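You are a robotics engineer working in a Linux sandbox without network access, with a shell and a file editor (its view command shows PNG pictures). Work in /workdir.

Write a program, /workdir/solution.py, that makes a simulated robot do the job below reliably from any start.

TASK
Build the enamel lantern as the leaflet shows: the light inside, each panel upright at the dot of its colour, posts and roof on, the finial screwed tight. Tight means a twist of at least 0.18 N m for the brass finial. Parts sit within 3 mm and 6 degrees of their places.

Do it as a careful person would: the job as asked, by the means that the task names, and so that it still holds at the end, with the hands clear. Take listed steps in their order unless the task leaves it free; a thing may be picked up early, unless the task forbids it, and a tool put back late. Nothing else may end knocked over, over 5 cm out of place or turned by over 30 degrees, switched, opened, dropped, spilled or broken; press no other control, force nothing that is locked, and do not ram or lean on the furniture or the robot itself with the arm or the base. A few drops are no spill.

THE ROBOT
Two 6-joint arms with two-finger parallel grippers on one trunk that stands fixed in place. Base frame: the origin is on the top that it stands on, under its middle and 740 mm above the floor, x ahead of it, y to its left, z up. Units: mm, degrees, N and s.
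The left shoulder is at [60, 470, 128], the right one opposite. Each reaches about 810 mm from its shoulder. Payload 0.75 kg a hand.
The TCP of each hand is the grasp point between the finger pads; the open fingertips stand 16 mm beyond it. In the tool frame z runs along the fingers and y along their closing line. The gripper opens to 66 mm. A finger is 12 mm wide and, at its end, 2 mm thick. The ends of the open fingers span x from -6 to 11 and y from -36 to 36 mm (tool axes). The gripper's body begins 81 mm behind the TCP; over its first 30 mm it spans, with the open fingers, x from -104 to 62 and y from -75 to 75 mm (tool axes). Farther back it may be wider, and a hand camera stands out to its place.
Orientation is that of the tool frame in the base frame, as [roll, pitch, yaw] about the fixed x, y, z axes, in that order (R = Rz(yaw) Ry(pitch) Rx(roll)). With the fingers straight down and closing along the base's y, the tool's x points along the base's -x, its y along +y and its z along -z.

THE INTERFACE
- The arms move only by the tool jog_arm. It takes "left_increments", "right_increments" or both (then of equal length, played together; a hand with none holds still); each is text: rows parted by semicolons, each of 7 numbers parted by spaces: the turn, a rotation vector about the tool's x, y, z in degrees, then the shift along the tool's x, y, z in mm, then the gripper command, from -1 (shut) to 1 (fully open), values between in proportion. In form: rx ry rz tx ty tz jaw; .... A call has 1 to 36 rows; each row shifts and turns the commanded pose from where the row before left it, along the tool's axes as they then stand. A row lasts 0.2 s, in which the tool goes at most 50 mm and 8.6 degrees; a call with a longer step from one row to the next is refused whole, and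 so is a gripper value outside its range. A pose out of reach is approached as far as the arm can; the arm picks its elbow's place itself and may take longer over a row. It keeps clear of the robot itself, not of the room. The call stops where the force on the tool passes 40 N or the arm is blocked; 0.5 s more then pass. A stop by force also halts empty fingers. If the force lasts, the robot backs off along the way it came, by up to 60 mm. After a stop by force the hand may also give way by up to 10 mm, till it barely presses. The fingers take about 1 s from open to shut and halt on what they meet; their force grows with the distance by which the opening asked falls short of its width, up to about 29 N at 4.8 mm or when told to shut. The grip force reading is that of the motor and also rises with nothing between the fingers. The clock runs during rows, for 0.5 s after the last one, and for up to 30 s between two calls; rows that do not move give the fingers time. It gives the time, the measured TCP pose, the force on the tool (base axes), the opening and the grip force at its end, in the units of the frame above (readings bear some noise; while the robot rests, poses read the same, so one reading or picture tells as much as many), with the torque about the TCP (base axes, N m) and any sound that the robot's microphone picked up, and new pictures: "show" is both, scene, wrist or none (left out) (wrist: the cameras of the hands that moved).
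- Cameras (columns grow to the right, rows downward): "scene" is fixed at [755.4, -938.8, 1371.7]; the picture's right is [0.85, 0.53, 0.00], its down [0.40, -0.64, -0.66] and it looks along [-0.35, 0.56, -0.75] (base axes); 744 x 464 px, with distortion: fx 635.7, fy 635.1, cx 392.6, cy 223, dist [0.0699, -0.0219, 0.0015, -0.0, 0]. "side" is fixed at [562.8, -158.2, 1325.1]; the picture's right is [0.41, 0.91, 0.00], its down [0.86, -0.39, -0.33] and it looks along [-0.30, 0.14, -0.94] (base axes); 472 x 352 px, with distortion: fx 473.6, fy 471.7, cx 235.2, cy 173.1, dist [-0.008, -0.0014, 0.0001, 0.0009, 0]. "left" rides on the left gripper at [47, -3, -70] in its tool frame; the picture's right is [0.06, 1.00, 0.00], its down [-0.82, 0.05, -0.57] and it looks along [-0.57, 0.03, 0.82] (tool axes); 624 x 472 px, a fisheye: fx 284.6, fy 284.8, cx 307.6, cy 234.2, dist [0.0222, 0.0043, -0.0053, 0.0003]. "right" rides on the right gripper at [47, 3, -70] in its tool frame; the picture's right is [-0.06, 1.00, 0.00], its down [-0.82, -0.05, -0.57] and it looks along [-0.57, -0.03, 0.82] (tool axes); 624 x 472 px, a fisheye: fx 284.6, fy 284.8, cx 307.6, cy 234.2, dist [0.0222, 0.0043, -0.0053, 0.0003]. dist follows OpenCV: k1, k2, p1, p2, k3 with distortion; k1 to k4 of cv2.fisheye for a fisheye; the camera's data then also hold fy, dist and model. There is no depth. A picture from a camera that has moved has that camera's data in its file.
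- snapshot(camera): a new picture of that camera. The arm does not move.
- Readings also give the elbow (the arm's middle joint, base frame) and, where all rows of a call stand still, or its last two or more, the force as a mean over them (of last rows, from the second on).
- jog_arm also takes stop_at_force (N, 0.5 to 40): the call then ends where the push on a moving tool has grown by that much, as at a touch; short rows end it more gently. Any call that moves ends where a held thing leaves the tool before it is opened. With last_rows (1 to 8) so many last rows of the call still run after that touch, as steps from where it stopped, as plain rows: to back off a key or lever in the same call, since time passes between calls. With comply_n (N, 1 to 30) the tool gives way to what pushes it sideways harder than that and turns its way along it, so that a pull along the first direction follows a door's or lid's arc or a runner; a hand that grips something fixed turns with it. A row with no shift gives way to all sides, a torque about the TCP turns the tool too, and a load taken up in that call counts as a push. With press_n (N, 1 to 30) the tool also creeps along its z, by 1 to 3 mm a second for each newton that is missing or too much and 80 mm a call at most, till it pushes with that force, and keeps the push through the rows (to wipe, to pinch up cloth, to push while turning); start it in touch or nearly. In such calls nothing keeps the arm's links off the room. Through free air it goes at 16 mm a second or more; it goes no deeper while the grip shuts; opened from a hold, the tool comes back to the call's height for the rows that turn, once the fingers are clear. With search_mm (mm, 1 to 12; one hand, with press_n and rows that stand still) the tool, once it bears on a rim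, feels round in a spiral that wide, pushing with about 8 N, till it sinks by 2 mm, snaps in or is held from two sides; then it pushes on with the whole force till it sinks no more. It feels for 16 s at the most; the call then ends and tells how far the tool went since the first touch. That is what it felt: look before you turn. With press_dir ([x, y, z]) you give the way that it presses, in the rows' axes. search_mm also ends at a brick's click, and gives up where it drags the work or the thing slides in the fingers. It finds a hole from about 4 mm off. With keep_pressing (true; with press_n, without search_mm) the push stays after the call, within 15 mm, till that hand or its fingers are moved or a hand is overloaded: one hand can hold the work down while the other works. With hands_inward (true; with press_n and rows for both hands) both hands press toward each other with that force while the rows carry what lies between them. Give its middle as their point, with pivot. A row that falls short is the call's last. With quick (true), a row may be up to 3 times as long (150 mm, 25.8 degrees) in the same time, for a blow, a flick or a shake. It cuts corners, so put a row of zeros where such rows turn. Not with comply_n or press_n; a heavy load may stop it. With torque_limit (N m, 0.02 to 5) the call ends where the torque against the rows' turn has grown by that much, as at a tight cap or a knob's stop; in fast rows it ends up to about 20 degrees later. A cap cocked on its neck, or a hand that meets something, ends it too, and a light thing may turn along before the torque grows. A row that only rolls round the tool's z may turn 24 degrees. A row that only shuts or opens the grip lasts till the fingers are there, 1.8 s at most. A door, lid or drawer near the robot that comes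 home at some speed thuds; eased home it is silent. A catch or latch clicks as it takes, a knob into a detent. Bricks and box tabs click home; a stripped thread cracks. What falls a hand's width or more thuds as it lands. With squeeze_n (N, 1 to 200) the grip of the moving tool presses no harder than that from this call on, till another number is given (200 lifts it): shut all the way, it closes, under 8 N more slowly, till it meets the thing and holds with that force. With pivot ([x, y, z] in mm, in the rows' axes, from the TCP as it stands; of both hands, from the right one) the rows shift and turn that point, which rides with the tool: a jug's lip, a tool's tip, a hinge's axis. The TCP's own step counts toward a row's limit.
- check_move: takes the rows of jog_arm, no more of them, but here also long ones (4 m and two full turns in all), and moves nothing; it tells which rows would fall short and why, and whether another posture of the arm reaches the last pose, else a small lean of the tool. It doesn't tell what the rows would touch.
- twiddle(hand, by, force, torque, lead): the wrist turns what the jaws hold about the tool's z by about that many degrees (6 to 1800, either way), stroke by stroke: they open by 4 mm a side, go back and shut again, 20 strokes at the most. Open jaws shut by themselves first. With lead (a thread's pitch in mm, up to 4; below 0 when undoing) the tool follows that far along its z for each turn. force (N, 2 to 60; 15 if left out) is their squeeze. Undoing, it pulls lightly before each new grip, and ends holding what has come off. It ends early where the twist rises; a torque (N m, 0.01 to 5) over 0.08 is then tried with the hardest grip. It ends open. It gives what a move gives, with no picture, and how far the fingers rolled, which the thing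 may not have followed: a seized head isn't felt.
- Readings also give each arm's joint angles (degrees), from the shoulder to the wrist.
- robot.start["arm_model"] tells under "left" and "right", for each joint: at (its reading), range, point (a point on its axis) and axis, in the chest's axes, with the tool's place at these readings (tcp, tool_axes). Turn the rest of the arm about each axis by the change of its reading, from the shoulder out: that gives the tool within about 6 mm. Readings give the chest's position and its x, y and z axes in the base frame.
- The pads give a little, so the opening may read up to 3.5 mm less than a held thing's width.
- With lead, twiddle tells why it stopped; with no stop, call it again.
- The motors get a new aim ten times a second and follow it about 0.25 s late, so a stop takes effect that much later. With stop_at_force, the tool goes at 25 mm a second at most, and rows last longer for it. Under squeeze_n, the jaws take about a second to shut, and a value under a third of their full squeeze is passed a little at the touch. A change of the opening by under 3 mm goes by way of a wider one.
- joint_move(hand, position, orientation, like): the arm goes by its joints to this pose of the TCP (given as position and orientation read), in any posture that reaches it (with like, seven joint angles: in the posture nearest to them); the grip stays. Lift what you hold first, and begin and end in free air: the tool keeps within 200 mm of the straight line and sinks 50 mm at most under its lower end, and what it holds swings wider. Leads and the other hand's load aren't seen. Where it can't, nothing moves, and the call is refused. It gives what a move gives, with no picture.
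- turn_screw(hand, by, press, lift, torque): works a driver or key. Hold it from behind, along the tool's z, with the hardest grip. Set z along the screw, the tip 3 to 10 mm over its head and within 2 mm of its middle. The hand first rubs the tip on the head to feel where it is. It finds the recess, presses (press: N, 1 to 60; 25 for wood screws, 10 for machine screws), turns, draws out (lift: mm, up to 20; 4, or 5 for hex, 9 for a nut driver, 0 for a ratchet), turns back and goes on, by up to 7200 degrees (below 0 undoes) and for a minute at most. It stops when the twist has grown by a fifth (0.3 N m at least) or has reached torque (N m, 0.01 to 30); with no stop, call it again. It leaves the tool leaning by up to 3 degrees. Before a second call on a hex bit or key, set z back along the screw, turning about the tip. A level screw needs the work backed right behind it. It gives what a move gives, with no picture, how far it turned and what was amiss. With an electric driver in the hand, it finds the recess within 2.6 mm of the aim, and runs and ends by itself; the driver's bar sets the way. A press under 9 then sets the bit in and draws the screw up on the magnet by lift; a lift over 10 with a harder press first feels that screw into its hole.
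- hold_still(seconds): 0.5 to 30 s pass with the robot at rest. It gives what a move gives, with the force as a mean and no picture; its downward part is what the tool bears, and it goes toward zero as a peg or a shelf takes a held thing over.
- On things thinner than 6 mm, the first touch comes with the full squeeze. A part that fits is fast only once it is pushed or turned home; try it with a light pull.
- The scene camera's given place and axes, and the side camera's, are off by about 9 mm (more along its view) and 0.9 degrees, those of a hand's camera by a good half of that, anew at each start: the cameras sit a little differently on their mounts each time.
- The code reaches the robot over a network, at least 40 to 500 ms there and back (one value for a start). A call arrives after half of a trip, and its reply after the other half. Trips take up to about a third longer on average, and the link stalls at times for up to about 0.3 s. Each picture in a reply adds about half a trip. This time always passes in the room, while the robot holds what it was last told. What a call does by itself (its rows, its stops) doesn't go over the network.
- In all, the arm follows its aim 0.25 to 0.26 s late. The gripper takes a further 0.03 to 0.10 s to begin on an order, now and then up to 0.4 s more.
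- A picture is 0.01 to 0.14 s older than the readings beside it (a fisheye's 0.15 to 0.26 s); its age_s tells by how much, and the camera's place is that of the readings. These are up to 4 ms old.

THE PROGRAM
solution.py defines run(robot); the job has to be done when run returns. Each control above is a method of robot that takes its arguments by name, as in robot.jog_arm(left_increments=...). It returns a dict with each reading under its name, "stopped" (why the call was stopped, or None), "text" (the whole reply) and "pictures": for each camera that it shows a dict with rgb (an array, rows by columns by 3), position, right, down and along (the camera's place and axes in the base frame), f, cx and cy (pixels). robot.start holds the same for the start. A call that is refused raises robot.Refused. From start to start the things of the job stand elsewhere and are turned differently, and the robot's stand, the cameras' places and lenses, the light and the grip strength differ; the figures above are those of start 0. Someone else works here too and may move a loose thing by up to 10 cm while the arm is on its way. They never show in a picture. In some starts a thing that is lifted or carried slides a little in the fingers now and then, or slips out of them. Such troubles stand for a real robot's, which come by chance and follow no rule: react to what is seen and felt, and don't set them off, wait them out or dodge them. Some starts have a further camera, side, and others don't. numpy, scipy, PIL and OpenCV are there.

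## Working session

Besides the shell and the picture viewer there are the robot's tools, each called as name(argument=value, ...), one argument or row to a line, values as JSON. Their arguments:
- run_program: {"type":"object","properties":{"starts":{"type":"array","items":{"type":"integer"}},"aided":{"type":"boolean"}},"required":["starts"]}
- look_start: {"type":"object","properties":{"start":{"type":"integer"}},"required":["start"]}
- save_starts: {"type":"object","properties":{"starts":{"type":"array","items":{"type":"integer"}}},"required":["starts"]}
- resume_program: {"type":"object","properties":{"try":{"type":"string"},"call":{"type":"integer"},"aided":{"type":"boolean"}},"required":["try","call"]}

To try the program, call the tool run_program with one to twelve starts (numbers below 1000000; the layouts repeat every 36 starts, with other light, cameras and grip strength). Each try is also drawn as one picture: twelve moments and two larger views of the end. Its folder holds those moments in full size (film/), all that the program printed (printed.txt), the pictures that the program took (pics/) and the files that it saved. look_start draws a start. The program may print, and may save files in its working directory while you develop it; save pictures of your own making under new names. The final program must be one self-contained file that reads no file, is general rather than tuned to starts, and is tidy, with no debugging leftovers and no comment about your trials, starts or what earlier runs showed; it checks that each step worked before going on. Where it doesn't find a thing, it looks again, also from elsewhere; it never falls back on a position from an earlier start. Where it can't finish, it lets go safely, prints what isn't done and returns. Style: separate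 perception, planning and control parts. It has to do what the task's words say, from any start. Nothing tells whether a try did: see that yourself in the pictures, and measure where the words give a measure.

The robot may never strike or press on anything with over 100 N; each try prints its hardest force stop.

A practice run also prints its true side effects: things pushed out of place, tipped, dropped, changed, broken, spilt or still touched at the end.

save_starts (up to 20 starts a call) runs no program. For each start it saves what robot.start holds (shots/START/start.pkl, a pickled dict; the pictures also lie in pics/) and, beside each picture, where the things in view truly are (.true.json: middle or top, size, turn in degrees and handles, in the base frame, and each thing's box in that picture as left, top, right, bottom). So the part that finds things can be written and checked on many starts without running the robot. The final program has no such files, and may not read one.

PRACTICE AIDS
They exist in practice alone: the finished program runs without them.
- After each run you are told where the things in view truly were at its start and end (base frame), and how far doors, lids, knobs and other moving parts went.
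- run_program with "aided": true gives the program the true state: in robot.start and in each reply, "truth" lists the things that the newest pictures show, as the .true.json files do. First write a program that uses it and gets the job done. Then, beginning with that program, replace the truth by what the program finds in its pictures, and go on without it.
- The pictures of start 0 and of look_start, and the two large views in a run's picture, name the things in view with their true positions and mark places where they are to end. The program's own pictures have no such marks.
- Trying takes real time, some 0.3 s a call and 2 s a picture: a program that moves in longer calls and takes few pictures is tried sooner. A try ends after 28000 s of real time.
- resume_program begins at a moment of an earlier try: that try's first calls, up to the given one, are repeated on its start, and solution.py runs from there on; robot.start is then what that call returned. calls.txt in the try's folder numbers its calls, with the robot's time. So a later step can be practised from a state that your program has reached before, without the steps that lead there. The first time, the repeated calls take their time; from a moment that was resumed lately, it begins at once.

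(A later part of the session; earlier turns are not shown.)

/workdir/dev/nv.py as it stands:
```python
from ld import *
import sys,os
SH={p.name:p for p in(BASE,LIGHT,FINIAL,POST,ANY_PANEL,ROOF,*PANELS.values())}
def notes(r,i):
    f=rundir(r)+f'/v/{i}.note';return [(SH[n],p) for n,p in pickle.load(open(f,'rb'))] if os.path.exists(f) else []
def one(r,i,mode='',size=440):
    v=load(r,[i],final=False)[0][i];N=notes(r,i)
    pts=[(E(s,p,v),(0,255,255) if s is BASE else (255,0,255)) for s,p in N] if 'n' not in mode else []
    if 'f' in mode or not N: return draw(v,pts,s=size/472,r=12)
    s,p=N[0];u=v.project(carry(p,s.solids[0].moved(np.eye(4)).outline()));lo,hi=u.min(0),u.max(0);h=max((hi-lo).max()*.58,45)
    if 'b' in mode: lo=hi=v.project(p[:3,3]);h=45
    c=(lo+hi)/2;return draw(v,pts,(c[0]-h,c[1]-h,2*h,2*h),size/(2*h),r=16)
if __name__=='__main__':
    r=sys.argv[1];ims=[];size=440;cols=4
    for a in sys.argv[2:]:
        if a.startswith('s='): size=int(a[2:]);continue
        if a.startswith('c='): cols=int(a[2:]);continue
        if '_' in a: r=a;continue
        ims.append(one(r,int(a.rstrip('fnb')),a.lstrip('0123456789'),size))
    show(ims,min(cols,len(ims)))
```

```bash
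cd /workdir && cat src/30_kit.py src/35_parts.py
```

```text
# ----------------------------------------------------------------------------------------------
# Models of the kit
# ----------------------------------------------------------------------------------------------

class Edges(namedtuple("Edges", "points along outward tint")):
    """Samples of a thing's edges.  The mix of red, green and blue in tint falls off outward; the
    shorter the tint, the more any other change of colour counts too."""

    @classmethod
    def of(cls, points, along, outward, tint):
        return cls(*(np.broadcast_to(np.asarray(a, float), np.shape(points))
                     for a in (points, along, outward, tint)))

    @classmethod
    def line(cls, a, b, outward, tint, count):
        points = np.linspace(a, b, 2 * count + 1)[1::2]
        return cls.of(points, unit(np.subtract(b, a)), outward, tint)

    @classmethod
    def circle(cls, centre, radius, tint, count, outward=1):
        spokes = heading(np.arange(count) * 360 / count)
        return cls.of(np.add(centre, radius * spokes), np.cross(Z, spokes), outward * spokes, tint)

    @classmethod
    def join(cls, pieces):
        return cls(*map(np.vstack, zip(*pieces)))

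    def turned(self, rotation):
        return Edges(self.points @ rotation.T, self.along @ rotation.T, self.outward @ rotation.T, self.tint)

    def moved(self, pose):
        return self.turned(pose[:3, :3])._replace(points=carry(pose, self.points))

    def where(self, keep):
        return Edges(*(a[keep] for a in self))

    def seen_past(self, solids, eye):
        edges = self
        for solid in solids:
            edges = edges.where(~solid.hides(eye, edges.points))
        return edges

    def drop(self, changes):
        """How much these changes of colour, one for each sample, look like the edge."""
        return (changes * self.tint).sum(-1) + np.maximum(1 - norm(self.tint, axis=1), 0) * norm(changes, axis=-1)


ANY = (0, 0, 0)
BRIGHT = (0.7, 0.7, 0)
DARK = (-0.58, -0.58, -0.58)
GOLDEN = (0.6, 0.35, -0.72)
GLOSSY = (0.2, 0.12, -0.24)
RED = (0.45, -0.45, 0)


class Fingers:
    """Both fingers as their own camera sees them."""

    def __init__(self, opening):
        self.corners = {name: np.add(at, opening / 2 * Y) for name, at in FINGER.items()}

    def edges(self, eye):
        one = Edges.join([Edges.line(self.corners[a], self.corners[b], outward, DARK, count)
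                          for a, b, outward, count in (("heel", "far tip", -Y, 18),
                                                       ("far tip", "near tip", Z - Y, 5),
                                                       ("nail", "back", X + Y, 18),
                                                       ("window 1", "window 2", -X, 6),
                                                       ("window 3", "window 4", Z, 6))])
        return Edges.join([one, one.turned(np.diag([1, -1, 1]))])

    def outlines(self):
        corners = [self.corners[name] for name in ("heel", "far tip", "near tip", "nail", "back")]
        inner = corners[1][1]
        corners += [(x, inner + y, z) for x, y, z in
                    ((27, 10, -42), (27, 34, -42), (22, 34, -70), (-20, 34, -75), (-26, 7, -75))]
        one = np.vstack([np.linspace(a, b, 8) for a, b in zip(corners, np.roll(corners, -1, 0))])
        return one, one * [1, -1, 1]


class Base:
    """The base, with its frame on the table and x toward a corner."""
    name = "base"
    PLATE, RAIL_TOP, PIN_TOP, ROD_TOP = 18.0, 29.0, 53.0, 187.0
    SLOT, DOT, PIN = 57.15, 71.74, 66.0
    SIDES = np.arange(30, 390, 60)
    CORNERS = np.arange(0, 360, 60)
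    plate = Solid.cylinder(92, 0, 18)
    rod = Solid.cylinder(4, 0, ROD_TOP)

    def __init__(self, with_rod=True):
        self.with_rod, self.middle = with_rod, self.RAIL_TOP * Z
        side = [Edges.circle((self.DOT, 0, self.PLATE), 5.35, ANY, 12),
                Edges.line((79.7, -40, self.PLATE), (79.7, 40, self.PLATE), X, ANY, 12)]
        side += [Edges.line((x, -20, self.RAIL_TOP), (x, 20, self.RAIL_TOP), way * X, BRIGHT, 10)
                 for x, way in ((50.77, -1), (53.56, 1), (60.74, -1), (63.56, 1))]
        corner = [Edges.circle((self.PIN, 0, self.RAIL_TOP), 8.04, BRIGHT, 20),
                  Edges.circle((self.PIN, 0, self.PIN_TOP), 2.15, BRIGHT, 8)]
        sector = Edges.join([Edges.join(side).turned(turn(30 * Z)), *corner])
        self.all_edges = Edges.join([sector.turned(turn(a * Z)) for a in self.CORNERS])
        self.pins = [Solid.cylinder(3.3, 0, self.PIN_TOP, at) for at in self.PIN * heading(self.CORNERS)]
        self.solids = [self.plate, Solid.cylinder(72, 0, self.RAIL_TOP), self.rod, *self.pins]
        self.marks = [("gleam", 1, self.hexagon((52.2, 62.1), self.RAIL_TOP)),
                      ("gleam", -1, self.hexagon((42, 57.15, 70), self.RAIL_TOP)),
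                      ("brass", 0.3, self.hexagon((52.2, 62.1), self.RAIL_TOP)),
                      ("grey", 0.3, self.hexagon((30, 42, 75), self.PLATE))]

    def slot(self, index):
        return spun(self.SIDES[index]) @ frame(position=(self.SLOT, 0, self.PLATE))

    def pin(self, index):
        return spun(self.CORNERS[index]) @ frame(position=(self.PIN, 0, self.RAIL_TOP))

    def dot(self, index):
        return carry(spun(self.SIDES[index]), rings((0, 2.5), (self.PLATE,), 4) + self.DOT * X)

    def hexagon(self, apothems, height):
        return np.array([turn(a * Z) @ (x, y, height) for a in self.SIDES for x in apothems
                         for y in np.linspace(-0.5 * x, 0.5 * x, 5)])

    def edges(self, eye):
        low = self.all_edges.seen_past([self.rod], eye)
        return Edges.join([low, self.rod_edges(eye)]) if self.with_rod else low

    def rod_edges(self, eye):
        across = unit(np.cross(Z, eye))
        cap = Edges.circle(self.ROD_TOP * Z, 3.1, ANY, 36)
        return Edges.join([cap.where(cap.outward @ eye < 0),
                           *(Edges.line(3.65 * side + 110 * Z, 3.65 * side + 184 * Z, side, GOLDEN, 18)
                             for side in (across, -across))])


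BASE = Base()
TRAY_TOP = 10.0


def rings(radii, heights, count=8):
    return np.array([r * spoke + z * Z for r in radii for z in heights
                     for spoke in heading(np.arange(count) * 360 / count + z)])


def grid(xs, ys, zs):
    return np.array(list(itertools.product(xs, ys, zs)), float)


def grip(height, lean, roll=0, yaw=0):
    """The tool's pose in a part's frame with the pads across its axis at this height."""
    rotation = tool_rotation(yaw, lean, roll)
    return frame(rotation, height * Z - rotation @ PAD)


def grips(height, leans):
    return [grip(height, lean) for lean in leans]


ACROSS = (90, -90, 70, -70, 110, -110, 130, -130)  # the leans by which a long part is moved while it lies


class Part:
    """A loose part.  Its frame lies in the middle of its bottom, with z up as it is to stand.

    Each kind has a width between the fingers, grips to fit it by, balls that stand in for it when
    carried, stances in which it is laid out, and marks: (colour, weight, points) that tell it from
    its surroundings.  Its entry is the height above its seat at which it starts into the lantern."""
    turns = range(0, 360, 15)  # the turns about z that leave it the same
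    run_up, aside = 30.0, 0.0  # how far above its entry and out from it the hand takes aim
    beyond = 0.0  # how far beyond its seat, as seen from the camera, it is aimed
    bite = 4.5  # how far past its entry it must be to count as started in
    release, short = -2.0, 4.5  # the height above its seat to which it is led, and how far short it may stop
    slop = (0.3, 0.3, 0.1, 4, 4, 1.5)  # the twist by which it may differ from a stance
    give = (0.5, 8, 0.5, 3, 0.3, 4)  # the twist by which it may shift between the pads
    gape = 14.0  # by how much the fingers open wider than it
    leeway = (3.5, 3, 3)  # how far the hand may be off its grip
    raising_grips = []  # those by which it can be taken lying and set down standing
    table_grips = []  # those by which it can be moved on the table
    stances, lying = [np.eye(4)], []  # how it stands on the table, and how it lies there
    topples = False  # whether it may lie from the start
    holder, picture = None, None

    def __init__(self, solid):
        self.solids, self.middle, self.height = [solid], solid.pose[:3, 3], 2 * solid.half[2]

    @property
    def opening(self):
        return self.width + self.gape

    def foot_marks(self, eye):
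        """Further marks that tell, from this eye, just where it ends."""
        return []

    def tipped(self, tilt, rise, step):
        """Stances with the axis tilted and the middle that high above the table."""
        return [shifted(spun(yaw) @ spun(tilt, Y), rise * Z) @ frame(position=-self.middle)
                for yaw in range(0, 360, step)]

    def rests(self, fallen=False):
        """Its stances on the table and on a tray."""
        stances = self.stances + self.lying * (fallen or self.topples)
        return [shifted(stance, level * Z) for level in (0, TRAY_TOP) for stance in stances]


class Lathe(Part):
    """A round part.  profile runs up its outside as (radius, height); each of its bands is a
    circle on it as (radius, height, normal, outward, tint), the directions as (radial, axial)."""
    profile, tint, bands = (), ANY, ()

    def __init__(self):
        self.profile = np.array(self.profile, float)
        super().__init__(Solid.cylinder(self.profile[:, 0].max(), 0, self.profile[-1, 1]))
        self.runs = np.diff(self.profile, axis=0)
        self.normals = unit(self.runs[:, ::-1] * [1, -1])

    def edges(self, eye):
        spokes = heading(bearing(eye) + np.arange(0, 360, 9))

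        def facing(normal, radius, height):
            return normal[0] * (spokes @ eye - radius) + normal[1] * (eye[2] - height) > 0

        def circle(radius, height, outward, tint):
            return Edges.of(radius * spokes + height * Z, np.cross(Z, spokes),
                            outward[0] * spokes + outward[1] * Z, tint)

        pieces = []
        for k, (normal, corner) in enumerate(zip(self.normals, self.profile)):
            cosine = (normal @ corner - normal[1] * eye[2]) / (normal[0] * norm(eye[:2]) + 1e-9)
            if abs(cosine) < 1:
                for spoke in heading(bearing(eye) + np.degrees(np.arccos(cosine)) * np.array([-1, 1])):
                    a, b, outward = (r * spoke + z * Z for r, z in (corner, self.profile[k + 1], normal))
                    pieces.append(Edges.line(a, b, outward, self.tint, int(norm(b - a) / 3) + 1))
            before = self.normals[k - 1]
            if k and self.runs[k] @ before < 0:
                folds = facing(normal, *corner) != facing(before, *corner)
                pieces.append(circle(*corner, normal + before, self.tint).where(folds))
        outline = Edges.join(pieces)
        rays = outline.points[:, None] + np.arange(-30, 31, 2)[:, None] * unit(outline.points - eye)[:, None]
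        depth = np.interp(rays[..., 2], *self.profile.T[::-1], 0, 0) - norm(rays[..., :2], axis=2)
        return Edges.join([outline.where(depth.max(1) < 0.6), *(
            circle(radius, height, outward, tint).where(facing(normal, *(0.15 * norm(eye) * np.array(normal)
                                                                        + (radius, height))))
            for radius, height, normal, outward, tint in self.bands)])


class Light(Lathe):
    name, width, tint, topples = "light", 39.0, BRIGHT, True
    entry, gape = Base.ROD_TOP - Base.PLATE, 24.0
    slop = (12, 12, 0.1, 4, 4, 4)
    profile = ((0, 0), (19.6, 0), (19.3, 32), (18, 34.3), (8.8, 37.6), (0, 37.61))
    bands = ((4.5, 37.6, (0, 1), (-1, 0), BRIGHT), (4.5, 0, (0, -1), (-1, 0), BRIGHT),
             (19.6, 8.2, (1, 0), (0, -1), (0.5, 0.3, -0.8)))

    def __init__(self):
        super().__init__()
        self.stances, self.lying = self.stances + self.tipped(26, 20, 60), self.tipped(90, 19.6, 30)
        around = np.vstack([rings((27,), (0, 19, 36)), rings((14,), (-8, 45))])
        self.marks = [("cream", 0.7, rings((16,), (14, 22, 31))), ("cream", -0.6, around),
                      ("pale", 0.7, rings((17,), (2, 18, 31))), ("pale", -0.6, around)]
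        self.balls = np.array([[0, 0, 19, 24.0]])
        self.grips = self.table_grips = grips(25, (50, 55, 45, 0, -45, 90, -90))
        self.raising_grips = grips(25, (50, -45))


class Finial(Lathe):
    name, width, tint, topples = "finial", 26.5, GLOSSY, True
    THREAD_START, PITCH = 182.4, 1.25
    entry, bite, run_up = Base.ROD_TOP - THREAD_START, 1.0, 20.0
    gape, give, leeway = 20.0, (0.2, 0.5, 0.2, 2, 0.3, 3), (1.8, 2.5, 1.7)
    slop = (12, 12, 0.1, 4, 4, 4)
    profile = ((0, 0), (11.2, 0), (11.2, 3), (13.25, 6.3), (13.25, 16), (11, 19.3), (6.2, 22.5), (8.4, 28.4),
               (5.2, 34.6), (1.4, 38.5), (0, 39))

    def __init__(self):
        super().__init__()
        self.stances, self.lying = self.stances + self.tipped(111, 12, 30), self.tipped(90, 13.25, 30)
        self.marks = [("brass", 1, np.vstack([rings((10,), (3, 10, 16)), rings((4,), (27, 32), 6)])),
                      ("brass", -0.8, np.vstack([rings((18,), (3, 16)), rings((13,), (25, 35)), rings((8,), (-6,))]))]
        self.balls = np.array([[0, 0, 11, 15.0], [0, 0, 30, 9]])
        self.grips = [frame(tool_rotation(0), (2.5, 0, 20))]
        self.raising_grips = grips(12, (42, -45, -52, -58))
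        self.table_grips = grips(12, (0, 25)) + self.raising_grips + grips(12, (90, -90, 110, -110, 125, -125))


class Post(Lathe):
    name, width, tint = "post", 16.0, RED
    entry, aside, beyond, release = Base.PIN_TOP - Base.RAIL_TOP, 14.0, 0.8, 12.0
    holder = Solid.cylinder(4, -10, 24)
    give = (0.5, 3.5, 0.4, 0.7, 0.2, 3)
    profile = ((0, 0), (6.9, 0), (7.9, 1), (7.9, 104), (6.9, 105), (0, 105))
    bands = ((7.9, 6, (1, 0), (0, -1), (0, 1, 0)), (7.9, 15, (1, 0), (0, 1), (0, 1, 0)))

    def __init__(self):
        super().__init__()
        self.lying = self.tipped(90, 7.9, 10)
        self.marks = [("red", 1, rings((5,), (20, 45, 70, 90, 102), 4)),
                      ("red", -0.7, rings((13,), (20, 60, 100, 112), 6))]
        self.balls = ball_row((0, 0, 8, 8), (0, 0, 97, 8), 10)
        self.grips = grips(97, (-25, -30, -15, -35, 0, -45))
        self.raising_grips = grips(97, (-45, -55, 45))
        self.table_grips = self.grips + self.raising_grips + [
            grip(height, lean) for lean in ACROSS for height in (52, 85, 20)]

    def foot_marks(self, eye):
        near_side = 7.9 * heading(bearing(eye) + np.arange(-45, 46, 15))
        return [("lacquer", weight, np.vstack([near_side + z * Z for z in heights])) for weight, heights in (
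            (1.2, (3.5, 17, 19, 22)), (-0.75, (-2, -5, -8, -20)), (-1.05, (7.6, 10.5, 13.4)))]


class Panel(Part):
    """A panel, with x through its faces.  Its picture is painted from ellipses on a ground colour,
    each as (across, up, half width, half height, colour); tint tells the ground from the frame."""
    width, turns = 46.0, (0, 180)
    entry, release = Base.RAIL_TOP - Base.PLATE, 1.0
    slop = (0.2, 1, 5, 4, 4, 1.5)
    holder = Solid.box((-10, -22, -10), (10, 22, 15))
    STRADDLE = 42.0  # the opening that takes in both faces however it leans, and the grips for that
    STRADDLES = [(0.02 * abs(lean) + 0.1 * abs(roll), grip(105, lean, roll, 90))
                 for lean, roll in itertools.product(range(-30, 31, 10), (0, 8, -8))]
    FACE = grid([3.15], np.r_[-21.6, np.linspace(-18, 18, 13), 21.6], np.linspace(3.5, 111.5, 28))
    PATTERN = grid([3.15], np.linspace(-18, 18, 15), np.linspace(9, 106, 50))

    def __init__(self, name="panel", tint=ANY, ground=None, ellipses=()):
        super().__init__(Solid.box((-3, -23, 0), (3, 23, 114)))
        self.name, self.tint = name, tint
        self.stances, self.lying = [spun(yaw) for yaw in range(0, 180, 10)], self.tipped(90, 3, 10)
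        self.enamel = grid([0], np.linspace(-17, 17, 9), np.linspace(22, 104, 18))
        self.marks = [("enamel", 0.7, grid([0], (-18, -6, 6, 18), (25, 50, 75, 100))),
                      ("brass", 1, np.vstack([grid([0], range(-20, 21, 5), [113]),
                                              grid([0], (-22, 22), (30, 60, 85, 105))])),
                      ("enamel", -0.8, np.vstack([grid([0], (-29, 29), (30, 60, 90, 110)),
                                                  grid((-10, 10), (-15, 0, 15), (115, 125))]))]
        self.balls = np.c_[grid([0], (-20, -7, 7, 20), np.linspace(3, 111, 9)), np.full(36, 3.5)]
        self.raising_grips = [self.flat_grip(105, lean) for lean in (45, -45, -55)]
        self.grips = grips(102, (0, -10, 8)) + grips(105, (0, -10, 8, -20))
        self.table_grips = self.grips + grips(105, (-30, 40)) + self.raising_grips + [
            self.flat_grip(height, lean) for lean in ACROSS for height in (57, 95, 19)]
        if ground:
            _, across, up = self.FACE.T
            paint = np.tile(np.array(ground, float), (len(up), 1))
            for y, z, wide, high, colour in ellipses:
                paint += ramp(np.hypot((across - y) / wide, (up - z) / high), 1.12, 0.88)[:, None] * (colour - paint)
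            paint[(abs(across) > 20.2) | (abs(up - 58.1) > 51.1)] = 100, 78, 38
            self.picture = paint.reshape(15, 28, 3)

    @staticmethod
    def flat_grip(height, lean):
        """A grip on the lying panel that keeps the fingertips just off the table."""
        rise = abs(heading(lean)) @ (4.4, 2.8, 0) - 0.8
        return shifted(grip(height, lean), np.sign(lean) * rise * X)

    def edges(self, eye):
        """At a grazing angle the brass frame mirrors its background, so only the enamel's edge counts."""
        half, axes = np.array([2.9, 23, 57]), np.eye(3)
        slant = abs(eye[0]) / norm(eye - self.middle)
        front = {(k, way): way * (eye - self.middle)[k] > half[k] for k in range(3) for way in (-1, 1)}
        pieces = []
        for (i, a), (j, b) in itertools.combinations(front, 2):
            rim, top = front[i, a] != front[j, b], (j, b) == (2, 1)
            if i != j and (rim and (top or slant > 0.22 or front[1, -1] or front[1, 1]) or top and front[i, a]):
                outward, along = a * axes[i] + b * axes[j], axes[3 - i - j] * half
                at = self.middle + outward * half
                pieces.append(Edges.line(at - along, at + along, outward, GLOSSY if rim else ANY,
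                                         int(norm(along) / 4) + 7))
        if slant > 0.06:
            face, side, end = [3.15 * np.sign(eye[0]), 0, 58.1], 20.2 * Y, 51.1 * Z
            pieces += [Edges.line(face + out - along, face + out + along, out, self.tint, int(norm(along) / 3) + 6)
                       for out, along in [(side, end), (-side, end), (-end, side), (end, side)][:3 + (slant > 0.22)]]
        return Edges.join(pieces)


class Roof(Part):
    """The roof, with x toward a corner."""
    name, width, turns = "roof", 34.0, range(0, 360, 60)
    SEAT = 127.7
    entry, gape, give = 53.0, 24.0, (1.5, 6, 5, 3, 0.5, 4)
    slop = (1, 1, 4, 4, 4, 1.5)
    RIB = np.array([(90, 0, 12.8), (72, 0, 14.5), (54, 0, 18.8), (36, 0, 24.6), (22, 0, 31.7)])
    hub = Solid.cylinder(17, 20, 46)

    def __init__(self):
        super().__init__(Solid.cylinder(90, 0, 16))
        self.solids += [Solid.cylinder(55, 0, 24), self.hub]
        self.height = 46.0
        self.stances = [spun(yaw) for yaw in range(0, 60, 4)]
        ribs = np.vstack([self.RIB @ turn(a * Z).T for a in self.turns])
        faces = np.vstack([self.RIB * [0.8, 1, 1] @ turn((a + 30) * Z).T for a in self.turns])
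        self.marks = [("teal", 1, faces), ("brass", 0.6, ribs), ("brass", 0.3, rings((11,), (46,))),
                      ("teal", -0.5, 88 * heading(Base.SIDES) + 10 * Z)]
        self.balls = np.c_[np.vstack([rings((84,), (8,), 24), rings((50,), (12,), 8)]), np.full(32, 8.0)]
        self.grips = self.table_grips = [grip(41, lean, yaw=yaw) for lean in (0, 15, -15, 30, -30) for yaw in (30, 0)]

    def edges(self, eye):
        pieces = []
        for angle in self.turns:
            rib = self.RIB @ turn(angle * Z).T
            for a, b in zip(rib, rib[1:]):
                side = unit(np.cross(b - a, eye - a))
                if unit(eye - a) @ unit(np.cross(heading(angle + 90), b - a)) > 0.15:
                    pieces += [Edges.line(a + 1.3 * way, b + 1.3 * way, way, GOLDEN, 4) for way in (side, -side)]
            if eye[2] > 0.4 * norm(eye):
                pieces.append(Edges.line((81.2, -40, 10), (81.2, 40, 10), X, ANY, 12).turned(turn((angle + 30) * Z)))
        top = [Edges.circle(46 * Z, 17, ANY, 30), Edges.circle(46 * Z, 4.65, BRIGHT, 12, -1)]
        return Edges.join([Edges.join(pieces).seen_past([self.hub], eye), *top] if pieces else top)


class Roofed:
    """The base and the roof as one shape, given the parts that are fitted, each with its seat."""

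    def __init__(self, riders):
        self.seat = next(seat for part, seat in riders if part is ROOF)
        self.solids = [solid.moved(seat) for part, seat in riders for solid in part.solids]
        self.finial = [solid.moved(seat) for part, seat in riders if part is FINIAL for solid in part.solids]

    def edges(self, eye):
        roof = ROOF.edges(carry(inv(self.seat), eye)).moved(self.seat)
        return Edges.join([BASE.edges(eye).seen_past(self.solids, eye), roof.seen_past(self.finial, eye)])


LIGHT, FINIAL, POST, ROOF, ANY_PANEL = Light(), Finial(), Post(), Roof(), Panel()
PINK, IVORY, NAVY, OCHRE = (143, 86, 78), (160, 142, 112), (43, 36, 52), (150, 120, 70)
PANELS = {
    "yellow": Panel("yellow panel", ANY, (146, 116, 25), [
        (0, 91.5, 12, 12, PINK), (0, 62, 8.8, 8.8, IVORY), (0, 33, 12, 12, PINK),
        (0, 91.5, 4.5, 4.5, OCHRE), (0, 62, 3.8, 3.8, OCHRE), (0, 33, 4.5, 4.5, OCHRE)]),
    "blue": Panel("blue panel", (-0.5, -0.35, 0.75), (20, 21, 66), [
        (0, 99.5, 6.4, 6.4, (112, 20, 12)), (-10.5, 55, 8, 7, IVORY), (11, 52, 8.5, 8.5, IVORY),
        (-0.5, 56, 3.5, 14, IVORY)]),
    "teal": Panel("teal panel", (-0.78, 0.15, 0.55), (26, 65, 64), [
        (-4, 93.5, 11.5, 9, NAVY), (8.5, 87, 6.5, 9, NAVY), (0.7, 63, 13, 8, (45, 60, 30)),
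        (-4, 35, 11.5, 9, NAVY), (8.5, 28.5, 6.5, 9, NAVY)]),
}
```

```bash
cd /workdir && cat src/70_survey.py src/90_job.py
```

```text
class Surveyor:
    """Takes the cameras round and keeps the world up to date with what they see."""
    HALVES = {"right": ((-60, -440), (360, 40)), "left": ((-60, -40), (360, 440))}
    KIT = ((ANY_PANEL, 6, "right"), (POST, 6, "left"), (ROOF, 1, "left"), (LIGHT, 1, "right"), (FINIAL, 1, "right"))

    def __init__(self, hands, world):
        self.hands, self.world = hands, world
        self.hand = hands["left"]  # the one at work; the other is out of its way
        self.overviews = {}

    def use(self, side):
        if self.hand.side != side:
            self.park()
            self.hand = self.hands[side]
        return self.hand

    def arms(self):
        """Both arms, the one at work first."""
        return sorted((hand.arm for hand in self.hands.values()), key=lambda arm: arm is not self.hand.arm)

    def park(self):
        self.hand.travel(self.hand.router(self.world), self.hand.arm.rest)

    def visit(self, postures):
        hand, router = self.hand, self.hand.router(self.world)
        if not postures:
            raise Trouble(f"the {hand.side} camera finds no place to look from")
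        return [hand.travel(router, joints, look=True) for joints in tour(hand.joints, postures)]

    def look_round(self, target, distance, count, **angles):
        """Views of a point from so many sides."""
        self.hand.spread()
        return self.visit(viewpoints(self.hand.router(self.world), self.hand.joints, target, distance, count, **angles))

    def look_over(self, side, xs=(110, 240)):
        """Takes new views of this half of the table."""
        hand = self.use(side)
        hand.spread()
        router = Router(hand.arm, [TABLE, *FIXTURES, World.UNSEEN], FULL_OPENING)
        self.overviews[side] = self.visit([joints for x in xs for joints in viewpoints(
            router, hand.joints, np.array([x, -245.0 * hand.arm.sign, 50]), 330, 3, leans=(-20, 0, 20))])

    def glimpse_base(self):
        """Finds the bare base roughly: the view that shows it, and its pose there."""
        for target in np.array([(230, 0, 20), (170, 60, 20), (280, -60, 20), (170, -60, 20), (280, 60, 20)], float):
            view, = self.look_round(target, 330, 1, leans=(0, 15))
            fit = spot_base(view, target, 150)
            if fit:
                return view, fit.pose
        raise Trouble("the base is nowhere to be seen")

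    def sight_base(self, side):
        """Looks at the bare base from several sides, which also shows where the camera sits on the
        hand.  Returns the views that show the base, each with its fit."""
        hand = self.use(side)
        first, pose = self.glimpse_base()
        options = [first.joints] + look_options(hand.router(self.world), np.r_[pose[:2, 3], 20], 325)
        views = [first] + self.visit(spread_out(options, np.array(options) * [3, 1, 1, 1.5, 1, 0.5], 6)[1:])
        if not calibrate_mount(hand.arm, views):
            raise Trouble(f"the {side} camera does not show its fingers clearly")
        found = [(view, fit) for view in views if (fit := spot_base(view, pose[:3, 3], 70))]
        if len(found) < 4:
            raise Trouble(f"the {side} camera does not show the base clearly")
        return found

    def calibrate(self):
        """Finds the errors of both arms, the base and its dots, and takes the first overviews."""
        found = []
        for side in self.hands:
            found += self.sight_base(side)
            self.look_over(side)
        views, fits = zip(*found)
        arms = [hand.arm for hand in self.hands.values()]
        pose, errors = calibrate_arms(arms, views, fits)
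        log('cal', errors, twist(pose))
        if any(np.median([error for error, view in zip(errors, views) if view.arm is arm]) > 5 for arm in arms):
            raise Trouble("the views of the base do not agree")
        self.world.set_base(pose)
        self.world.dots = deal_colours(self.dot_shares(views))
        for view in itertools.chain(*self.overviews.values()):
            view.refresh()

    def dot_shares(self, views):
        pose = self.world.base_pose
        blockers = [BASE.rod.moved(pose), *self.world.thing_solids()]
        return np.array([colour_shares(carry(pose, BASE.dot(k)), Z, views, blockers) for k in range(6)])

    def seek(self, part, count, side, stances):
        """The poses of so many parts that are not yet accounted for.  Looks on this side first, and
        takes more overviews, from other places, where those at hand do not do."""
        poses, sides = [], sorted(self.hands, key=lambda other: other != side)
        for xs, side in itertools.product(((110, 240), (170, 290)), sides):
            if xs != (110, 240) or side not in self.overviews:
                self.look_over(side, xs)
            known = self.world.solids() + [solid.moved(pose) for pose in poses for solid in part.solids]
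            poses += find_parts(part, count - len(poses), self.overviews[side], stances, *self.HALVES[side], known)
            if len(poses) == count:
                return poses
        raise Trouble(f"a {part.name} is nowhere to be seen")

    def take_stock(self):
        world = self.world
        world.things = []
        for part, count, side in self.KIT:
            world.things += [Thing(part, pose) for pose in self.seek(part, count, side, part.rests())]
        views, panels = [*itertools.chain(*self.overviews.values())], world.loose(ANY_PANEL)
        shares = [colour_shares(carry(panel.pose, panel.part.enamel), panel.pose[:3, 0], views, world.solids(panel))
                  for panel in panels]
        for panel, colour in zip(panels, deal_colours(shares)):
            panel.part = PANELS[colour]
        world.clutter = [thing.part.holder.moved(thing.pose) for thing in world.things if thing.part.holder]
        world.spots = plain_spots(views, world.solids())
        log('stock', world.dots, *[f"\n   {t} {t.middle} {t.pose[:3, 2]}" for t in world.things])

    def nearer_side(self, point):
        return min(self.hands, key=lambda side: norm(self.hands[side].arm.shoulder - point) + 60 * (side != self.hand.side))

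    def inspect(self, thing, span):
        """Looks from near by and from three sides for a thing that may lie any way round."""
        part, middle = thing.part, thing.middle
        self.use(self.nearer_side(middle))
        views = self.look_round(middle, 145 + 2 * part.solids[0].half.max(), 3, leans=(-25, 0, 20), rolls=(-25, 0, 25))
        pose = find_stance(part, middle, span, views, self.world.solids(thing))
        if pose is not None:
            thing.pose, thing.lost = pose, False
        log('inspect', thing, pose is not None, thing.middle, thing.pose[:3, 2])

    def locate(self, thing):
        """Finds a thing near where it was last seen, else anywhere on the table."""
        thing.lost = True
        self.inspect(thing, 45)
        if thing.lost:
            self.overviews = {}
            part = thing.part
            thing.pose, = self.seek(part, 1, self.nearer_side(thing.middle), part.rests(fallen=True))
            self.inspect(thing, 30)
        if thing.lost:
            raise Trouble(f"the {thing} cannot be made out")

    def see_base(self, view):
        """Finds the base anew, so that it is known as this hand sees it here."""
        world, load = self.world, self.hand.thing
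        if load is not None and load.part is LIGHT:  # it hides the rod, which is what shows the tilt
            guess, spread = world.base_pose, (0.05, 0.05, 1, 3, 3, 2)
        else:
            guess, spread = world.anchor, (0.4, 0.4, 0.5, 2, 2, 1)
        fit = fit_edges(BASE, guess, [view], spread, (9, *WIDE), world.thing_solids())
        note('base', view, BASE, fit.pose)
        log('  base', fit.share, fit.support, fit.sought, twist(inv(world.base_pose) @ fit.pose))
        if fit.confirms:
            world.set_base(fit.pose, plainly=fit.support > 90)
        return fit

    def see_roof(self, view, roof):
        fit = fit_edges(ROOF, roof.pose, [view], [0.5, 0.5, 2, 3, 3, 2], (9, *WIDE), self.world.thing_solids(roof))
        note('roof', view, ROOF, fit.pose)
        log('  roof', fit.share, fit.support, fit.sought, twist(inv(roof.pose) @ fit.pose))
        return fit

    def see_lantern(self, view):
        """Finds the lantern anew from above: by its base, or by its roof once that is on.  Where too
        little of it shows, it is taken to be where it was."""
        world, roof = self.world, self.world.roof
        fit = self.see_roof(view, roof) if roof else self.see_base(view)
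        if fit.refutes:
            raise Trouble("the lantern is not where it was")
        if roof and fit.confirms:
            world.set_base(shifted(world.base_pose, fit.pose[:3, 3] - roof.pose[:3, 3]))
            world.set_seat(roof, fit.pose)

    def find_lantern(self):
        """Finds the lantern again where it may have been pushed."""
        world, hand, roof = self.world, self.hand, self.world.roof
        shape, pose = (ROOF, roof.pose) if roof else (BASE, world.base_pose)
        riders = [] if roof else world.riders()
        for distance in (300, 350):
            views = self.look_round(pose[:3, 3] + 40 * Z, distance, 2, leans=(-30, -15, 0),
                                    asides=(-32, 32) if hand.thing else (0,))
            for view in reversed(views):
                load = [solid.moved(view.tool @ hand.held) for solid in hand.thing.part.solids] if hand.thing else []
                found = find_pushed(shape, pose, view, riders, load)
                log('find lantern', None if found is None else twist(inv(pose) @ found))
                if found is not None:
                    world.set_base(found @ inv(pose) @ world.base_pose)
                    return None if roof else self.turn_by_dots(views)
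        raise Trouble("the base is nowhere to be seen")

    def turn_by_dots(self, views):
        """Gives the base, which looks the same every 60 degrees, the turn that its dots show."""
        world, shares = self.world, self.dot_shares(views)
        columns = [ENAMELS.index(colour) for colour in world.dots]
        sixths = max(range(-2, 4), key=lambda k: np.roll(shares, -k, 0)[range(6), columns].sum() - 0.3 * abs(k))
        world.set_base(world.base_pose @ spun(60 * sixths))

    def look_sides(self):
        """Views of the lantern's sides.  Once posts hide its far side, both cameras go round."""
        for arm in self.arms()[:2 if self.world.fitted(Post) else 1]:
            self.use(arm.side)
            yield from self.look_round(carry(self.world.base_pose, 85 * Z), 250, 3, leans=(-35, -20), rolls=(-10, 0, 10))

    def lean_scores(self, view):
        world = self.world
        return np.array([lean_scores(panel.part, panel.pose, view, world.solids(panel))
                         for panel in world.fitted(Panel)]).reshape(-1, len(LEANS))

    def audit(self):
        """Looks the open lantern over and returns the panels that lean.  Parts that are gone count as lost."""
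        world, leans, reds = self.world, 0, 0
        panels, posts = world.fitted(Panel), world.fitted(Post)
        for view in self.look_sides():
            if self.see_base(view).confirms:
                leans += self.lean_scores(view)
                reds += np.array([presence(POST, post.pose, view, world.solids(post)) for post in posts])
        if not np.any(leans):
            raise Trouble("the lantern is not where it was")
        log('leans', [(int(bearing(p.pose[:3, 3] - world.base_pose[:3, 3]) % 360), float(LEANS[s.argmax()] * np.sign(p.seat[:3, 0] @ p.seat[:3, 3])), round(float(s.max()), 1)) for p, s in zip(panels, leans)], 'reds', reds.T)
        gone = [post for post, (red, shown) in zip(posts, reds) if shown > 0.5 and red < 0.25 * shown]
        gone += [panel for panel, scores in zip(panels, leans) if scores.max() < 0.6]
        for thing in gone:
            thing.seat, thing.lost = None, True
        if gone:
            raise Trouble(f"a {gone[0]} is gone from the lantern")
        return [panel for panel, scores in zip(panels, leans) if abs(LEANS[scores.argmax()]) > 1.4]

    def audit_roofed(self):
        """Finds how the roof sits, and returns the panels that plainly lean under it."""
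        world, roof, leans, shifts = self.world, self.world.roof, 0, []
        roof.seat = spun(bearing(roof.seat[:3, 0])) @ frame(position=ROOF.SEAT * Z)
        for view in self.look_sides():
            fit = fit_edges(Roofed(world.riders()), levelled(world.base_pose), [view], [0.4, 0.4, 1, 3, 3, 2], (9, *WIDE))
            if fit.confirms:
                world.set_base(fit.pose)
                leans += self.lean_scores(view)
                shifts += roof_shift(view, world.base_pose, roof.seat, world.thing_solids())
        if not shifts:
            raise Trouble("the lantern is not where it was")
        world.set_seat(roof, roof.pose @ motion(np.median(shifts, 0)))
        margins = leans[:, np.abs(LEANS) > 3].max(1) - leans[:, np.abs(LEANS) < 2].max(1)
        log('roofed', margins, len(shifts), twist(roof.seat) - [0, 0, 0, 0, 0, ROOF.SEAT], wrapped(bearing(roof.seat[:3, 0]), 60))
        return [panel for panel, margin in zip(world.fitted(Panel), margins) if margin > 0.4]


# ----------------------------------------------------------------------------------------------
# The job
# ----------------------------------------------------------------------------------------------

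class Job:
    """Does what is to be done next by the state of the world, so that it goes on from any mishap."""
    MISHAPS_IN_A_ROW, MISHAPS = 5, 20

    def __init__(self, robot):
        self.hands = {side: Hand(robot, side) for side in ("right", "left")}
        self.arms = {side: hand.arm for side, hand in self.hands.items()}
        for hand in self.hands.values():
            calibrate_mount(hand.arm, [hand.view()])
        self.world = World()
        self.surveyor = Surveyor(self.hands, self.world)
        self.fitter = Fitter(self.surveyor)
        self.steps, self.twist, self.checked = None, None, False
        self.mishaps = 0  # since the last step that worked

    def fetch(self, part, way):
        """Gets a part of this kind into a hand that can lead it along the way."""
        world, surveyor, fitter = self.world, self.surveyor, self.fitter
        if part in (LIGHT, FINIAL) and world.loose(part)[0].home is None:
            surveyor.locate(world.loose(part)[0])
        for _ in range(3):
            plan = plan_fetch(self.arms.values(), world, world.loose(part), way)
            surveyor.use(plan.side)
            if part in (LIGHT, ROOF) and plan.way is way:  # once in the hand, these hide the rod
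                surveyor.see_lantern(fitter.arrive(way[2] @ plan.spin @ plan.hold))
            fitter.pick(plan.thing, plan.hold)
            fitter.spin = plan.spin
            if plan.way is way:
                return
            log('staging', plan.side, plan.way[-1][:3, 3], angle_between(plan.hold[:3, 2], -Z))
            fitter.set_down(plan.way[-1])
        raise Trouble(f"the {part.name} cannot be brought to its place")

    def install(self, part, seat):
        if self.surveyor.hand.thing is None:
            if part is ROOF or part is POST and not self.world.fitted(Post):
                self.set_upright()
            self.fetch(part, way_in(part, self.world.base_pose @ seat))
        self.fitter.lead_in(seat)
        self.fitter.put_home()

    def set_upright(self):
        """Straightens the panels that lean in their slots, till none does."""
        for _ in range(7):
            leaning = self.surveyor.audit()
            if not leaning:
                return
            for panel in leaning:
                self.fitter.straighten(panel)
        raise Trouble("a panel does not stay upright")

    def fault(self):
        """Looks the roofed lantern over and tells what is wrong with it, if anything."""
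        leaning, roof = self.surveyor.audit_roofed(), self.world.roof
        if leaning:
            return f"a {leaning[0]} leans under the roof"
        if norm(roof.seat[:3, 3] - ROOF.SEAT * Z) > 3 or abs(wrapped(bearing(roof.seat[:3, 0]), 60)) > 5:
            return "the roof does not sit in its place"
        return None

    def check_roof(self):
        """Takes the roof off again if anything is wrong under it."""
        fault = self.fault()
        if fault:
            roof = self.world.roof
            way = way_down(roof.home, RUN_UP + TRAY_TOP)
            plan = plan_transfer(self.arms.values(), self.world, [roof], way, ROOF.grips, 2)
            if plan is not None:
                self.surveyor.use(plan.side)
                self.fitter.pick(roof, plan.hold)
            raise Trouble(fault)
        self.checked = True

    def screw(self):
        """Screws the finial tight with the hand that is over it, else with one that reaches it."""
        finial, = self.world.fitted(Finial)
        way = way_down(finial.pose, FINIAL.run_up)
        if norm((self.surveyor.hand.pose - way[0] @ FINIAL.grips[0])[:3, 3]) > 15:
            side, hold = plan_approach(self.surveyor.arms(), self.world, finial, way, [(0, FINIAL.grips[0])], FULL_OPENING)
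            self.surveyor.use(side).asked_opening = FULL_OPENING
            self.surveyor.see_lantern(self.fitter.arrive(way[0] @ hold))
        self.twist = Screwer(self.surveyor, finial).screw()

    def recover(self):
        """Gets clear after a mishap and finds out where things are now."""
        world, surveyor, hand = self.world, self.surveyor, self.surveyor.hand
        self.fitter.back_off()
        if hand.thing is not None and (self.mishaps > 2 or hand.thing.part is ROOF):
            self.fitter.put_back()
        surveyor.find_lantern()
        for thing in [thing for thing in world.things if thing.lost]:
            surveyor.locate(thing)
            for part, seat in self.steps:
                off = inv(world.base_pose @ seat) @ thing.pose
                if part is thing.part and world.is_open(part, seat) and norm(off[:3, 3]) < 4 and off[2, 2] > 0.98:
                    thing.seat = nearest_turn(seat, seat @ off, part.turns[1])

    def open_steps(self):
        return [(part, seat) for part, seat in self.steps if self.world.is_open(part, seat)]

    def advance(self):
        """Does the next step."""
        if self.steps is None:
            self.surveyor.calibrate()
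            self.surveyor.take_stock()
            self.steps = leaflet_steps(self.world, self.arms)
            return
        mark(self)
        if self.mishaps:
            self.recover()
        if self.world.roof and not self.checked:
            self.check_roof()
        elif self.open_steps():
            self.install(*self.open_steps()[0])
        else:
            self.screw()

    def build(self):
        """Builds the lantern; raises Trouble when the mishaps get too many."""
        spare = self.MISHAPS
        while self.twist is None:
            try:
                self.advance()
                self.mishaps = 0
            except Trouble as trouble:
                log('MISHAP', trouble)
                self.mishaps, spare = self.mishaps + 1, spare - 1
                if self.mishaps >= self.MISHAPS_IN_A_ROW or not spare:
                    raise
                print(f"Trying again: {trouble}.")
        mark(self)
        fault = self.fault()
        if fault:
            raise Trouble(fault)

    def clear_away(self):
        """Puts back what is still in the hand and takes the hand out of the way."""
        hand = self.surveyor.hand
        if self.steps is not None:
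            self.fitter.back_off()
        if hand.thing is not None:
            self.fitter.put_back()
        self.surveyor.park()

    def left_undone(self):
        if self.steps is None:
            return ["all of it"]
        return [f"fitting a {part.name}" for part, _ in self.open_steps()] + ["tightening the finial"] * (not self.twist)


def run(robot):
    job = Job(robot)
    try:
        job.build()
        print(f"The lantern is built; its finial took a twist of {job.twist:.2f} N m.")
    except Trouble as trouble:
        print(f"The lantern is not finished: {trouble}.  Not done: {', '.join(job.left_undone()) or 'mending that'}.")
    try:
        job.clear_away()
    except Trouble as trouble:
        print(f"The hand could not be taken clear: {trouble}.")
```

```bash
cd /workdir && cat dev/t114.py; cat dev/t113.py; cat dev/ed.py; cat build.py; cat dev/hooks.py
```

```text
import t113,sys
from t113 import *
base_see=t113.see;edges0=Lathe.edges
def see2(v,held):
    s=base_see(v,held);top=frame(v.tool[:3,:3],carry(s.pose,LIGHT.height*Z))
    fits=[fit_edges(LIGHT,top@spun(a,Y)@inv(top)@s.pose,[v],(1,3,1,2,1,2),WIDE[2:],pivot=top) for a in range(-18,19,3)]
    return s._replace(pose=max(fits,key=lambda f:f.support).pose)
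t113.see=see2
def variant(bottom,band,tint):
    def edges(self,eye):
        e=edges0(self,eye);low=(e.points[:,2]<0.1)&(norm(e.points[:,:2],axis=1)>19)
        e=e.where(~((abs(e.points[:,2]-8.2)<.01)&(abs(e.along[:,2])<.1)));low=(e.points[:,2]<0.1)&(norm(e.points[:,:2],axis=1)>19)
        if bottom is None: e=e.where(~low)
        else: e=e._replace(tint=np.where(low[:,None],bottom,e.tint))
        if band:
            sp=heading(bearing(eye)+np.arange(0,360,9));c=Edges.of(19.6*sp+band*Z,np.cross(Z,sp),-Z,tint).where(sp@eye-19.6>0.03*norm(eye))
            e=Edges.join([e,c])
        return e
    Light.edges=edges
if __name__=='__main__':
    run('search only')
    for n,a in dict(anyB=(ANY,8.2,(0.5,0.3,-0.8)),noB=(None,8.2,(0.5,0.3,-0.8)),noB_any=(None,8.2,ANY),any_only=(ANY,0,0)).items():
        variant(*a);run(n)
from nv import *
import re
from multiprocessing import Pool
cv2.setNumThreads(1)
# all aided views with the light held near the rod: chain the tracker from the lift view
def chains():
    out=[]
    for r in sorted(glob.glob('/workdir/runs/0[34]*')):
        if not os.path.exists(r+'/log.txt') or int(r.split('/')[-1][:3])<31: continue
        on=False;held=None;seq=[];n=0
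        for l in open(r+'/log.txt'):
            m=re.match(r'\[\d+ t\d+ v(\d+)\]\s+(\S+) ?(.*)',l)
            if not m: continue
            i,k,rest=int(m[1]),m[2],m[3]
            if k=='held': held=i
            if k=='insert' and rest.startswith('light'): on=True;lift=held
            if on and k=='seen': seq.append(i)
            if on and k=='tried':
                n+=1
                if float(re.search(r'\[(.*?)\]',rest)[1].split()[2])<164.5 or n>=4: out.append((r,lift,seq));break
    return out
def see(v,held):
    part=LIGHT;pads=v.tool@frame(position=PAD)
    seen,slid=(track(part,v.tool@held,v,g,pads) for g in (part.give,np.maximum(part.give,(0,5,0,5,0,7))))
    return slid if slid.outline>seen.outline+0.15 else seen
def chain(c):
    r,lift,seq=c;V=load(r,[lift,*seq],final=False)[0];v=V[lift];held=inv(v.tool)@notes(r,lift)[0][1];held=inv(v.tool)@see(v,held).pose;out=[]
    for i in seq:
        v=V[i];s=see(v,held);held=inv(v.tool)@s.pose;N=notes(r,i)
        if not v.truth or N[0][0] is not BASE: out.append((r,i,s.pose,None,None,None));continue
        T=v.truth['things'] if isinstance(v.truth,dict) else v.truth
        L=[x for x in T if 'light' in x['name']];B=[x for x in T if 'base' in x['name']]
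        if not(L and B): continue
        b=N[0][1];lv=spun(bearing(b[:3,0]))@inv(b);P=lv@s.pose
        d=np.array(L[0]['centre'])-B[0]['centre']+[0,0,B[0]['centre'][2]];R=spun(-bearing(-v.tool[:3,0]))[:3,:3]
        out.append((r,i,s.pose,R@(carry(P,LIGHT.middle)-d),np.degrees(R@P[:3,2])[:2],L[0].get('tilt',0)))
    return out
def run(name):
    with Pool(2) as P: R=P.map(chain,chains())
    last=[c[-1] for c in R if c and c[-1][3] is not None]
    e=np.array([o[3] for o in last]);te=np.array([norm(o[4]) for o in last]);tt=np.array([o[5] for o in last])
    print(name,'pos med',np.median(e,0).round(2),'sd',e.std(0).round(2),'tilt est-true',np.mean(te-tt).round(2),np.std(te-tt).round(2),'worst',[(o[0][-3:],o[3].round(1),o[4].round(0),o[5]) for o in last if abs(norm(o[4])-o[5])>3 or abs(o[3][0])>2.5])
    return R
if __name__=='__main__':
    R=run('now');ims=[]
    for c in R:
        if c and c[0][0][-12:] in ('/031_start77','038_start151','043_start163'):
            for r,i,P,*_ in (c[1],c[-1]):
                v=load(r,[i],final=False)[0][i];ims.append(zoom(v,carry(P,19*Z),30,[(E(LIGHT,P,v),(255,0,255))],size=440,r=18,label=r[-3:]+' '+str(i),gamma=1.2))
    show(ims[::2]+ims[1::2],3)
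def sub(f,a,b,n=1):
    f='/workdir/'+f if not f.startswith('/') else f
    s=open(f).read();assert a in s,(f,a);assert n==0 or s.count(a)==n,(f,a,s.count(a));open(f,'w').write(s.replace(a,b))
def between(f,a,b,new):
    """replace from marker a up to (not including) marker b"""
    f='/workdir/'+f;s=open(f).read();i=s.index(a);j=s.index(b,i+1) if b else len(s);open(f,'w').write(s[:i]+new+s[j:])
import glob,sys,re
src=''.join(open(f).read() for f in sorted(glob.glob('/workdir/src/*.py'))).rstrip()+'\n'
clean=''.join(l for l in src.splitlines(True) if not re.match(r'\s*(log|note|mark)\(',l))
open('/workdir/dev/sol.py','w').write(clean)
compile(clean,'sol.py','exec')
if len(sys.argv)>1:
    if sys.argv[1]=='final': src=clean
    else:
        src+='\n\n'+open('/workdir/dev/hooks.py').read()
        for a in sys.argv[1:]:
            if '=' in a: src+='\n'+a+'\n'
            elif a!='dev': src+='\n\n'+open(f'/workdir/dev/{a}.py').read()
    open('/workdir/solution.py','w').write(src)
    compile(src,'solution.py','exec')
print(clean.count('\n'),'lines')
# ---------------- development hooks
import pickle as _pk, time as _tm, traceback as _tb, sys as _sys, os as _os
cv2.setNumThreads(1)
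np.set_printoptions(precision=2, suppress=True, linewidth=220)
_S = dict(n=0, calls=0, t=0, truth=None, t0=_tm.time(), job=None)
def log(*a):
    with open('log.txt', 'a') as f: print(f"[{_S['calls']} t{_S['t']:.0f} v{_S['n']-1}]", *[round(float(x),2) if isinstance(x,(float,np.floating)) else x for x in a], file=f)
def note(kind, view, *sp):
    _pk.dump([(s.name, p) for s, p in zip(sp[::2], sp[1::2])], open(f'v/{view.n}.note', 'wb'))
def _leans(T):
    T = T['things'] if isinstance(T, dict) else T
    b = [t for t in T if 'base' in t['name']]
    if b: _S['b'] = np.array(b[0]['centre'])
    if 'b' not in _S: return
    L = _S.setdefault('L', {}); ch = False
    for t in T:
        d = np.array(t['centre']) - _S['b']
        if 'panel' in t['name'] and norm(d[:2]) < 70 and t['centre'][2] < 76.5:
            k = int(bearing(d) % 360 // 10 * 10); k = min(list(L) + [k], key=lambda j: abs(wrapped(j - k)) - 25 * (j in L)); x = round(norm(d[:2]) - 57.15)
            if abs(L.get(k, 99) - x) > 1: L[k] = x; ch = True
    if ch: log('LEANS', L)
_play = Hand.play
def _p(self, path, heed=1.0, **k):
    a, sl = self.aim, self.slack
    r = _play(self, path, heed, **k)
    with open('moves.txt', 'a') as f: print(_S['calls'], self.arm.sign, heed, len(path), self.opening, *np.r_[a, path[-1], self.joints, sl, self.slack].round(3), file=f)
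    return r
Hand.play = _p
class _Spy:
    def __init__(s, r): s._r = r; s.start = r.start; s.Refused = r.Refused
    def __getstate__(s): return {}
    def __getattr__(s, k):
        if k.startswith('_'): raise AttributeError(k)
        f = getattr(s._r, k)
        def g(**kw):
            t0 = _tm.time(); r = f(**kw); _S['calls'] += 1; _S['t'] = r.get('t', _S['t'])
            if r.get('truth'): _S['truth'] = r['truth']; _leans(r['truth'])
            with open('replies.txt', 'a') as o: print(_S['calls'], k, round(_tm.time() - t0, 1), {a: b for a, b in kw.items() if 'incr' not in a}, r['text'].replace('\n', ' | '), file=o)
            if r.get('stopped'): log('STOPPED', r['stopped'])
            return r
        return g
_view = Hand.view
def _v(self):
    v = _view(self); v.n = _S['n']; _S['n'] += 1
    _os.makedirs('v', exist_ok=True)
    a = self.arm
    _pk.dump(dict(side=self.side, joints=self.joints, opening=self.opening, pic=self.reply['pictures'][self.side], truth=self.reply.get('truth'),
                  cal=(a.offsets, a.shift, a.mount), t=_S['t']), open(f'v/{v.n}.pkl', 'wb'))
    return v
Hand.view = _v
_cal = Surveyor.calibrate
def _c(s):
    _cal(s)
    _pk.dump({k: (h.arm.offsets, h.arm.shift, h.arm.mount) for k, h in s.hands.items()} | {'base': s.world.base_pose}, open('cal.pkl', 'wb'))
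Surveyor.calibrate = _c
_PARTS = {p.name: p for p in (LIGHT, FINIAL, POST, ROOF, *PANELS.values())}
def mark(job):
    w = job.world
    st = dict(hands={k: (h.arm.offsets, h.arm.shift, h.arm.mount, h.aim, h.slack, h.asked_opening) for k, h in job.hands.items()},
              base=w.base_pose, dots=w.dots, clutter=[tuple(s) for s in w.clutter],
              things=[dict(vars(t), part=t.part.name) for t in w.things], calls=_S['calls'],
              busy=job.surveyor.hand.side, spots=w.spots, loads={k: (w.things.index(f.thing), f.held) for k, f in job.hands.items() if f.thing},
              job=(job.twist, job.checked, job.mishaps, job.fitter.spin), steps=[(p.name, s) for p, s in job.steps])
    _os.makedirs('m', exist_ok=True); _pk.dump(st, open(f"m/{_S['calls']}.pkl", 'wb')); log('MARK')
def restore(job, st):
    w = job.world
    for k, h in job.hands.items(): h.arm.offsets, h.arm.shift, h.arm.mount, h.aim, h.slack, h.asked_opening = st['hands'][k]
    w.base_pose, w.dots, w.clutter = st['base'], st['dots'], [Solid(*s) for s in st['clutter']]
    w.anchor = shifted(levelled(w.base_pose), -w.base_pose[2, 3] * Z)
    w.things = [Thing(**{k: v for k, v in dict(t, part=_PARTS[(t.get('colour', '') + ' ' + t['part']).strip()]).items() if k != 'colour'}) for t in st['things']]
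    for k, (i, held) in st['loads'].items(): job.hands[k].thing, job.hands[k].held = w.things[i], held
    _S['calls'] = st['calls']; job.surveyor.hand = job.hands[st.get('busy') or 'right']; w.spots = st.get('spots', np.load('/workdir/dev/spots.npy'))
    _pk.dump({k: (h.arm.offsets, h.arm.shift, h.arm.mount) for k, h in job.hands.items()} | {'base': w.base_pose}, open('cal.pkl', 'wb'))
    job.steps = [(_PARTS[n], s) for n, s in st['steps']] if 'steps' in st else leaflet_steps(w, job.arms)
    if 'job' in st: job.twist, job.checked, job.mishaps, job.fitter.spin = st['job']
RESUME = None
def resumed(job): job.build(); log('twist', job.twist); job.clear_away()
_run = run
def run(robot):
    try:
        if RESUME:
            r, c = RESUME.split(':')
            robot = _Spy(robot); s0 = _pk.load(open('/workdir/shots/0/start.pkl', 'rb'))
            real = robot.start; robot.start = s0
            job = Job(robot); robot.start = real
            for h in job.hands.values(): h.read(real)
            restore(job, _pk.load(open(f'/workdir/runs/{r}/m/{c}.pkl', 'rb')))
            resumed(job)
        else: _run(_Spy(robot))
    except Trouble as e: log('TROUBLE', e)
    except Exception: log('EXC', _tb.format_exc()[-700:])
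    log('END real', round(_tm.time() - _S['t0']), 'cpu', round(_tm.process_time()))
```

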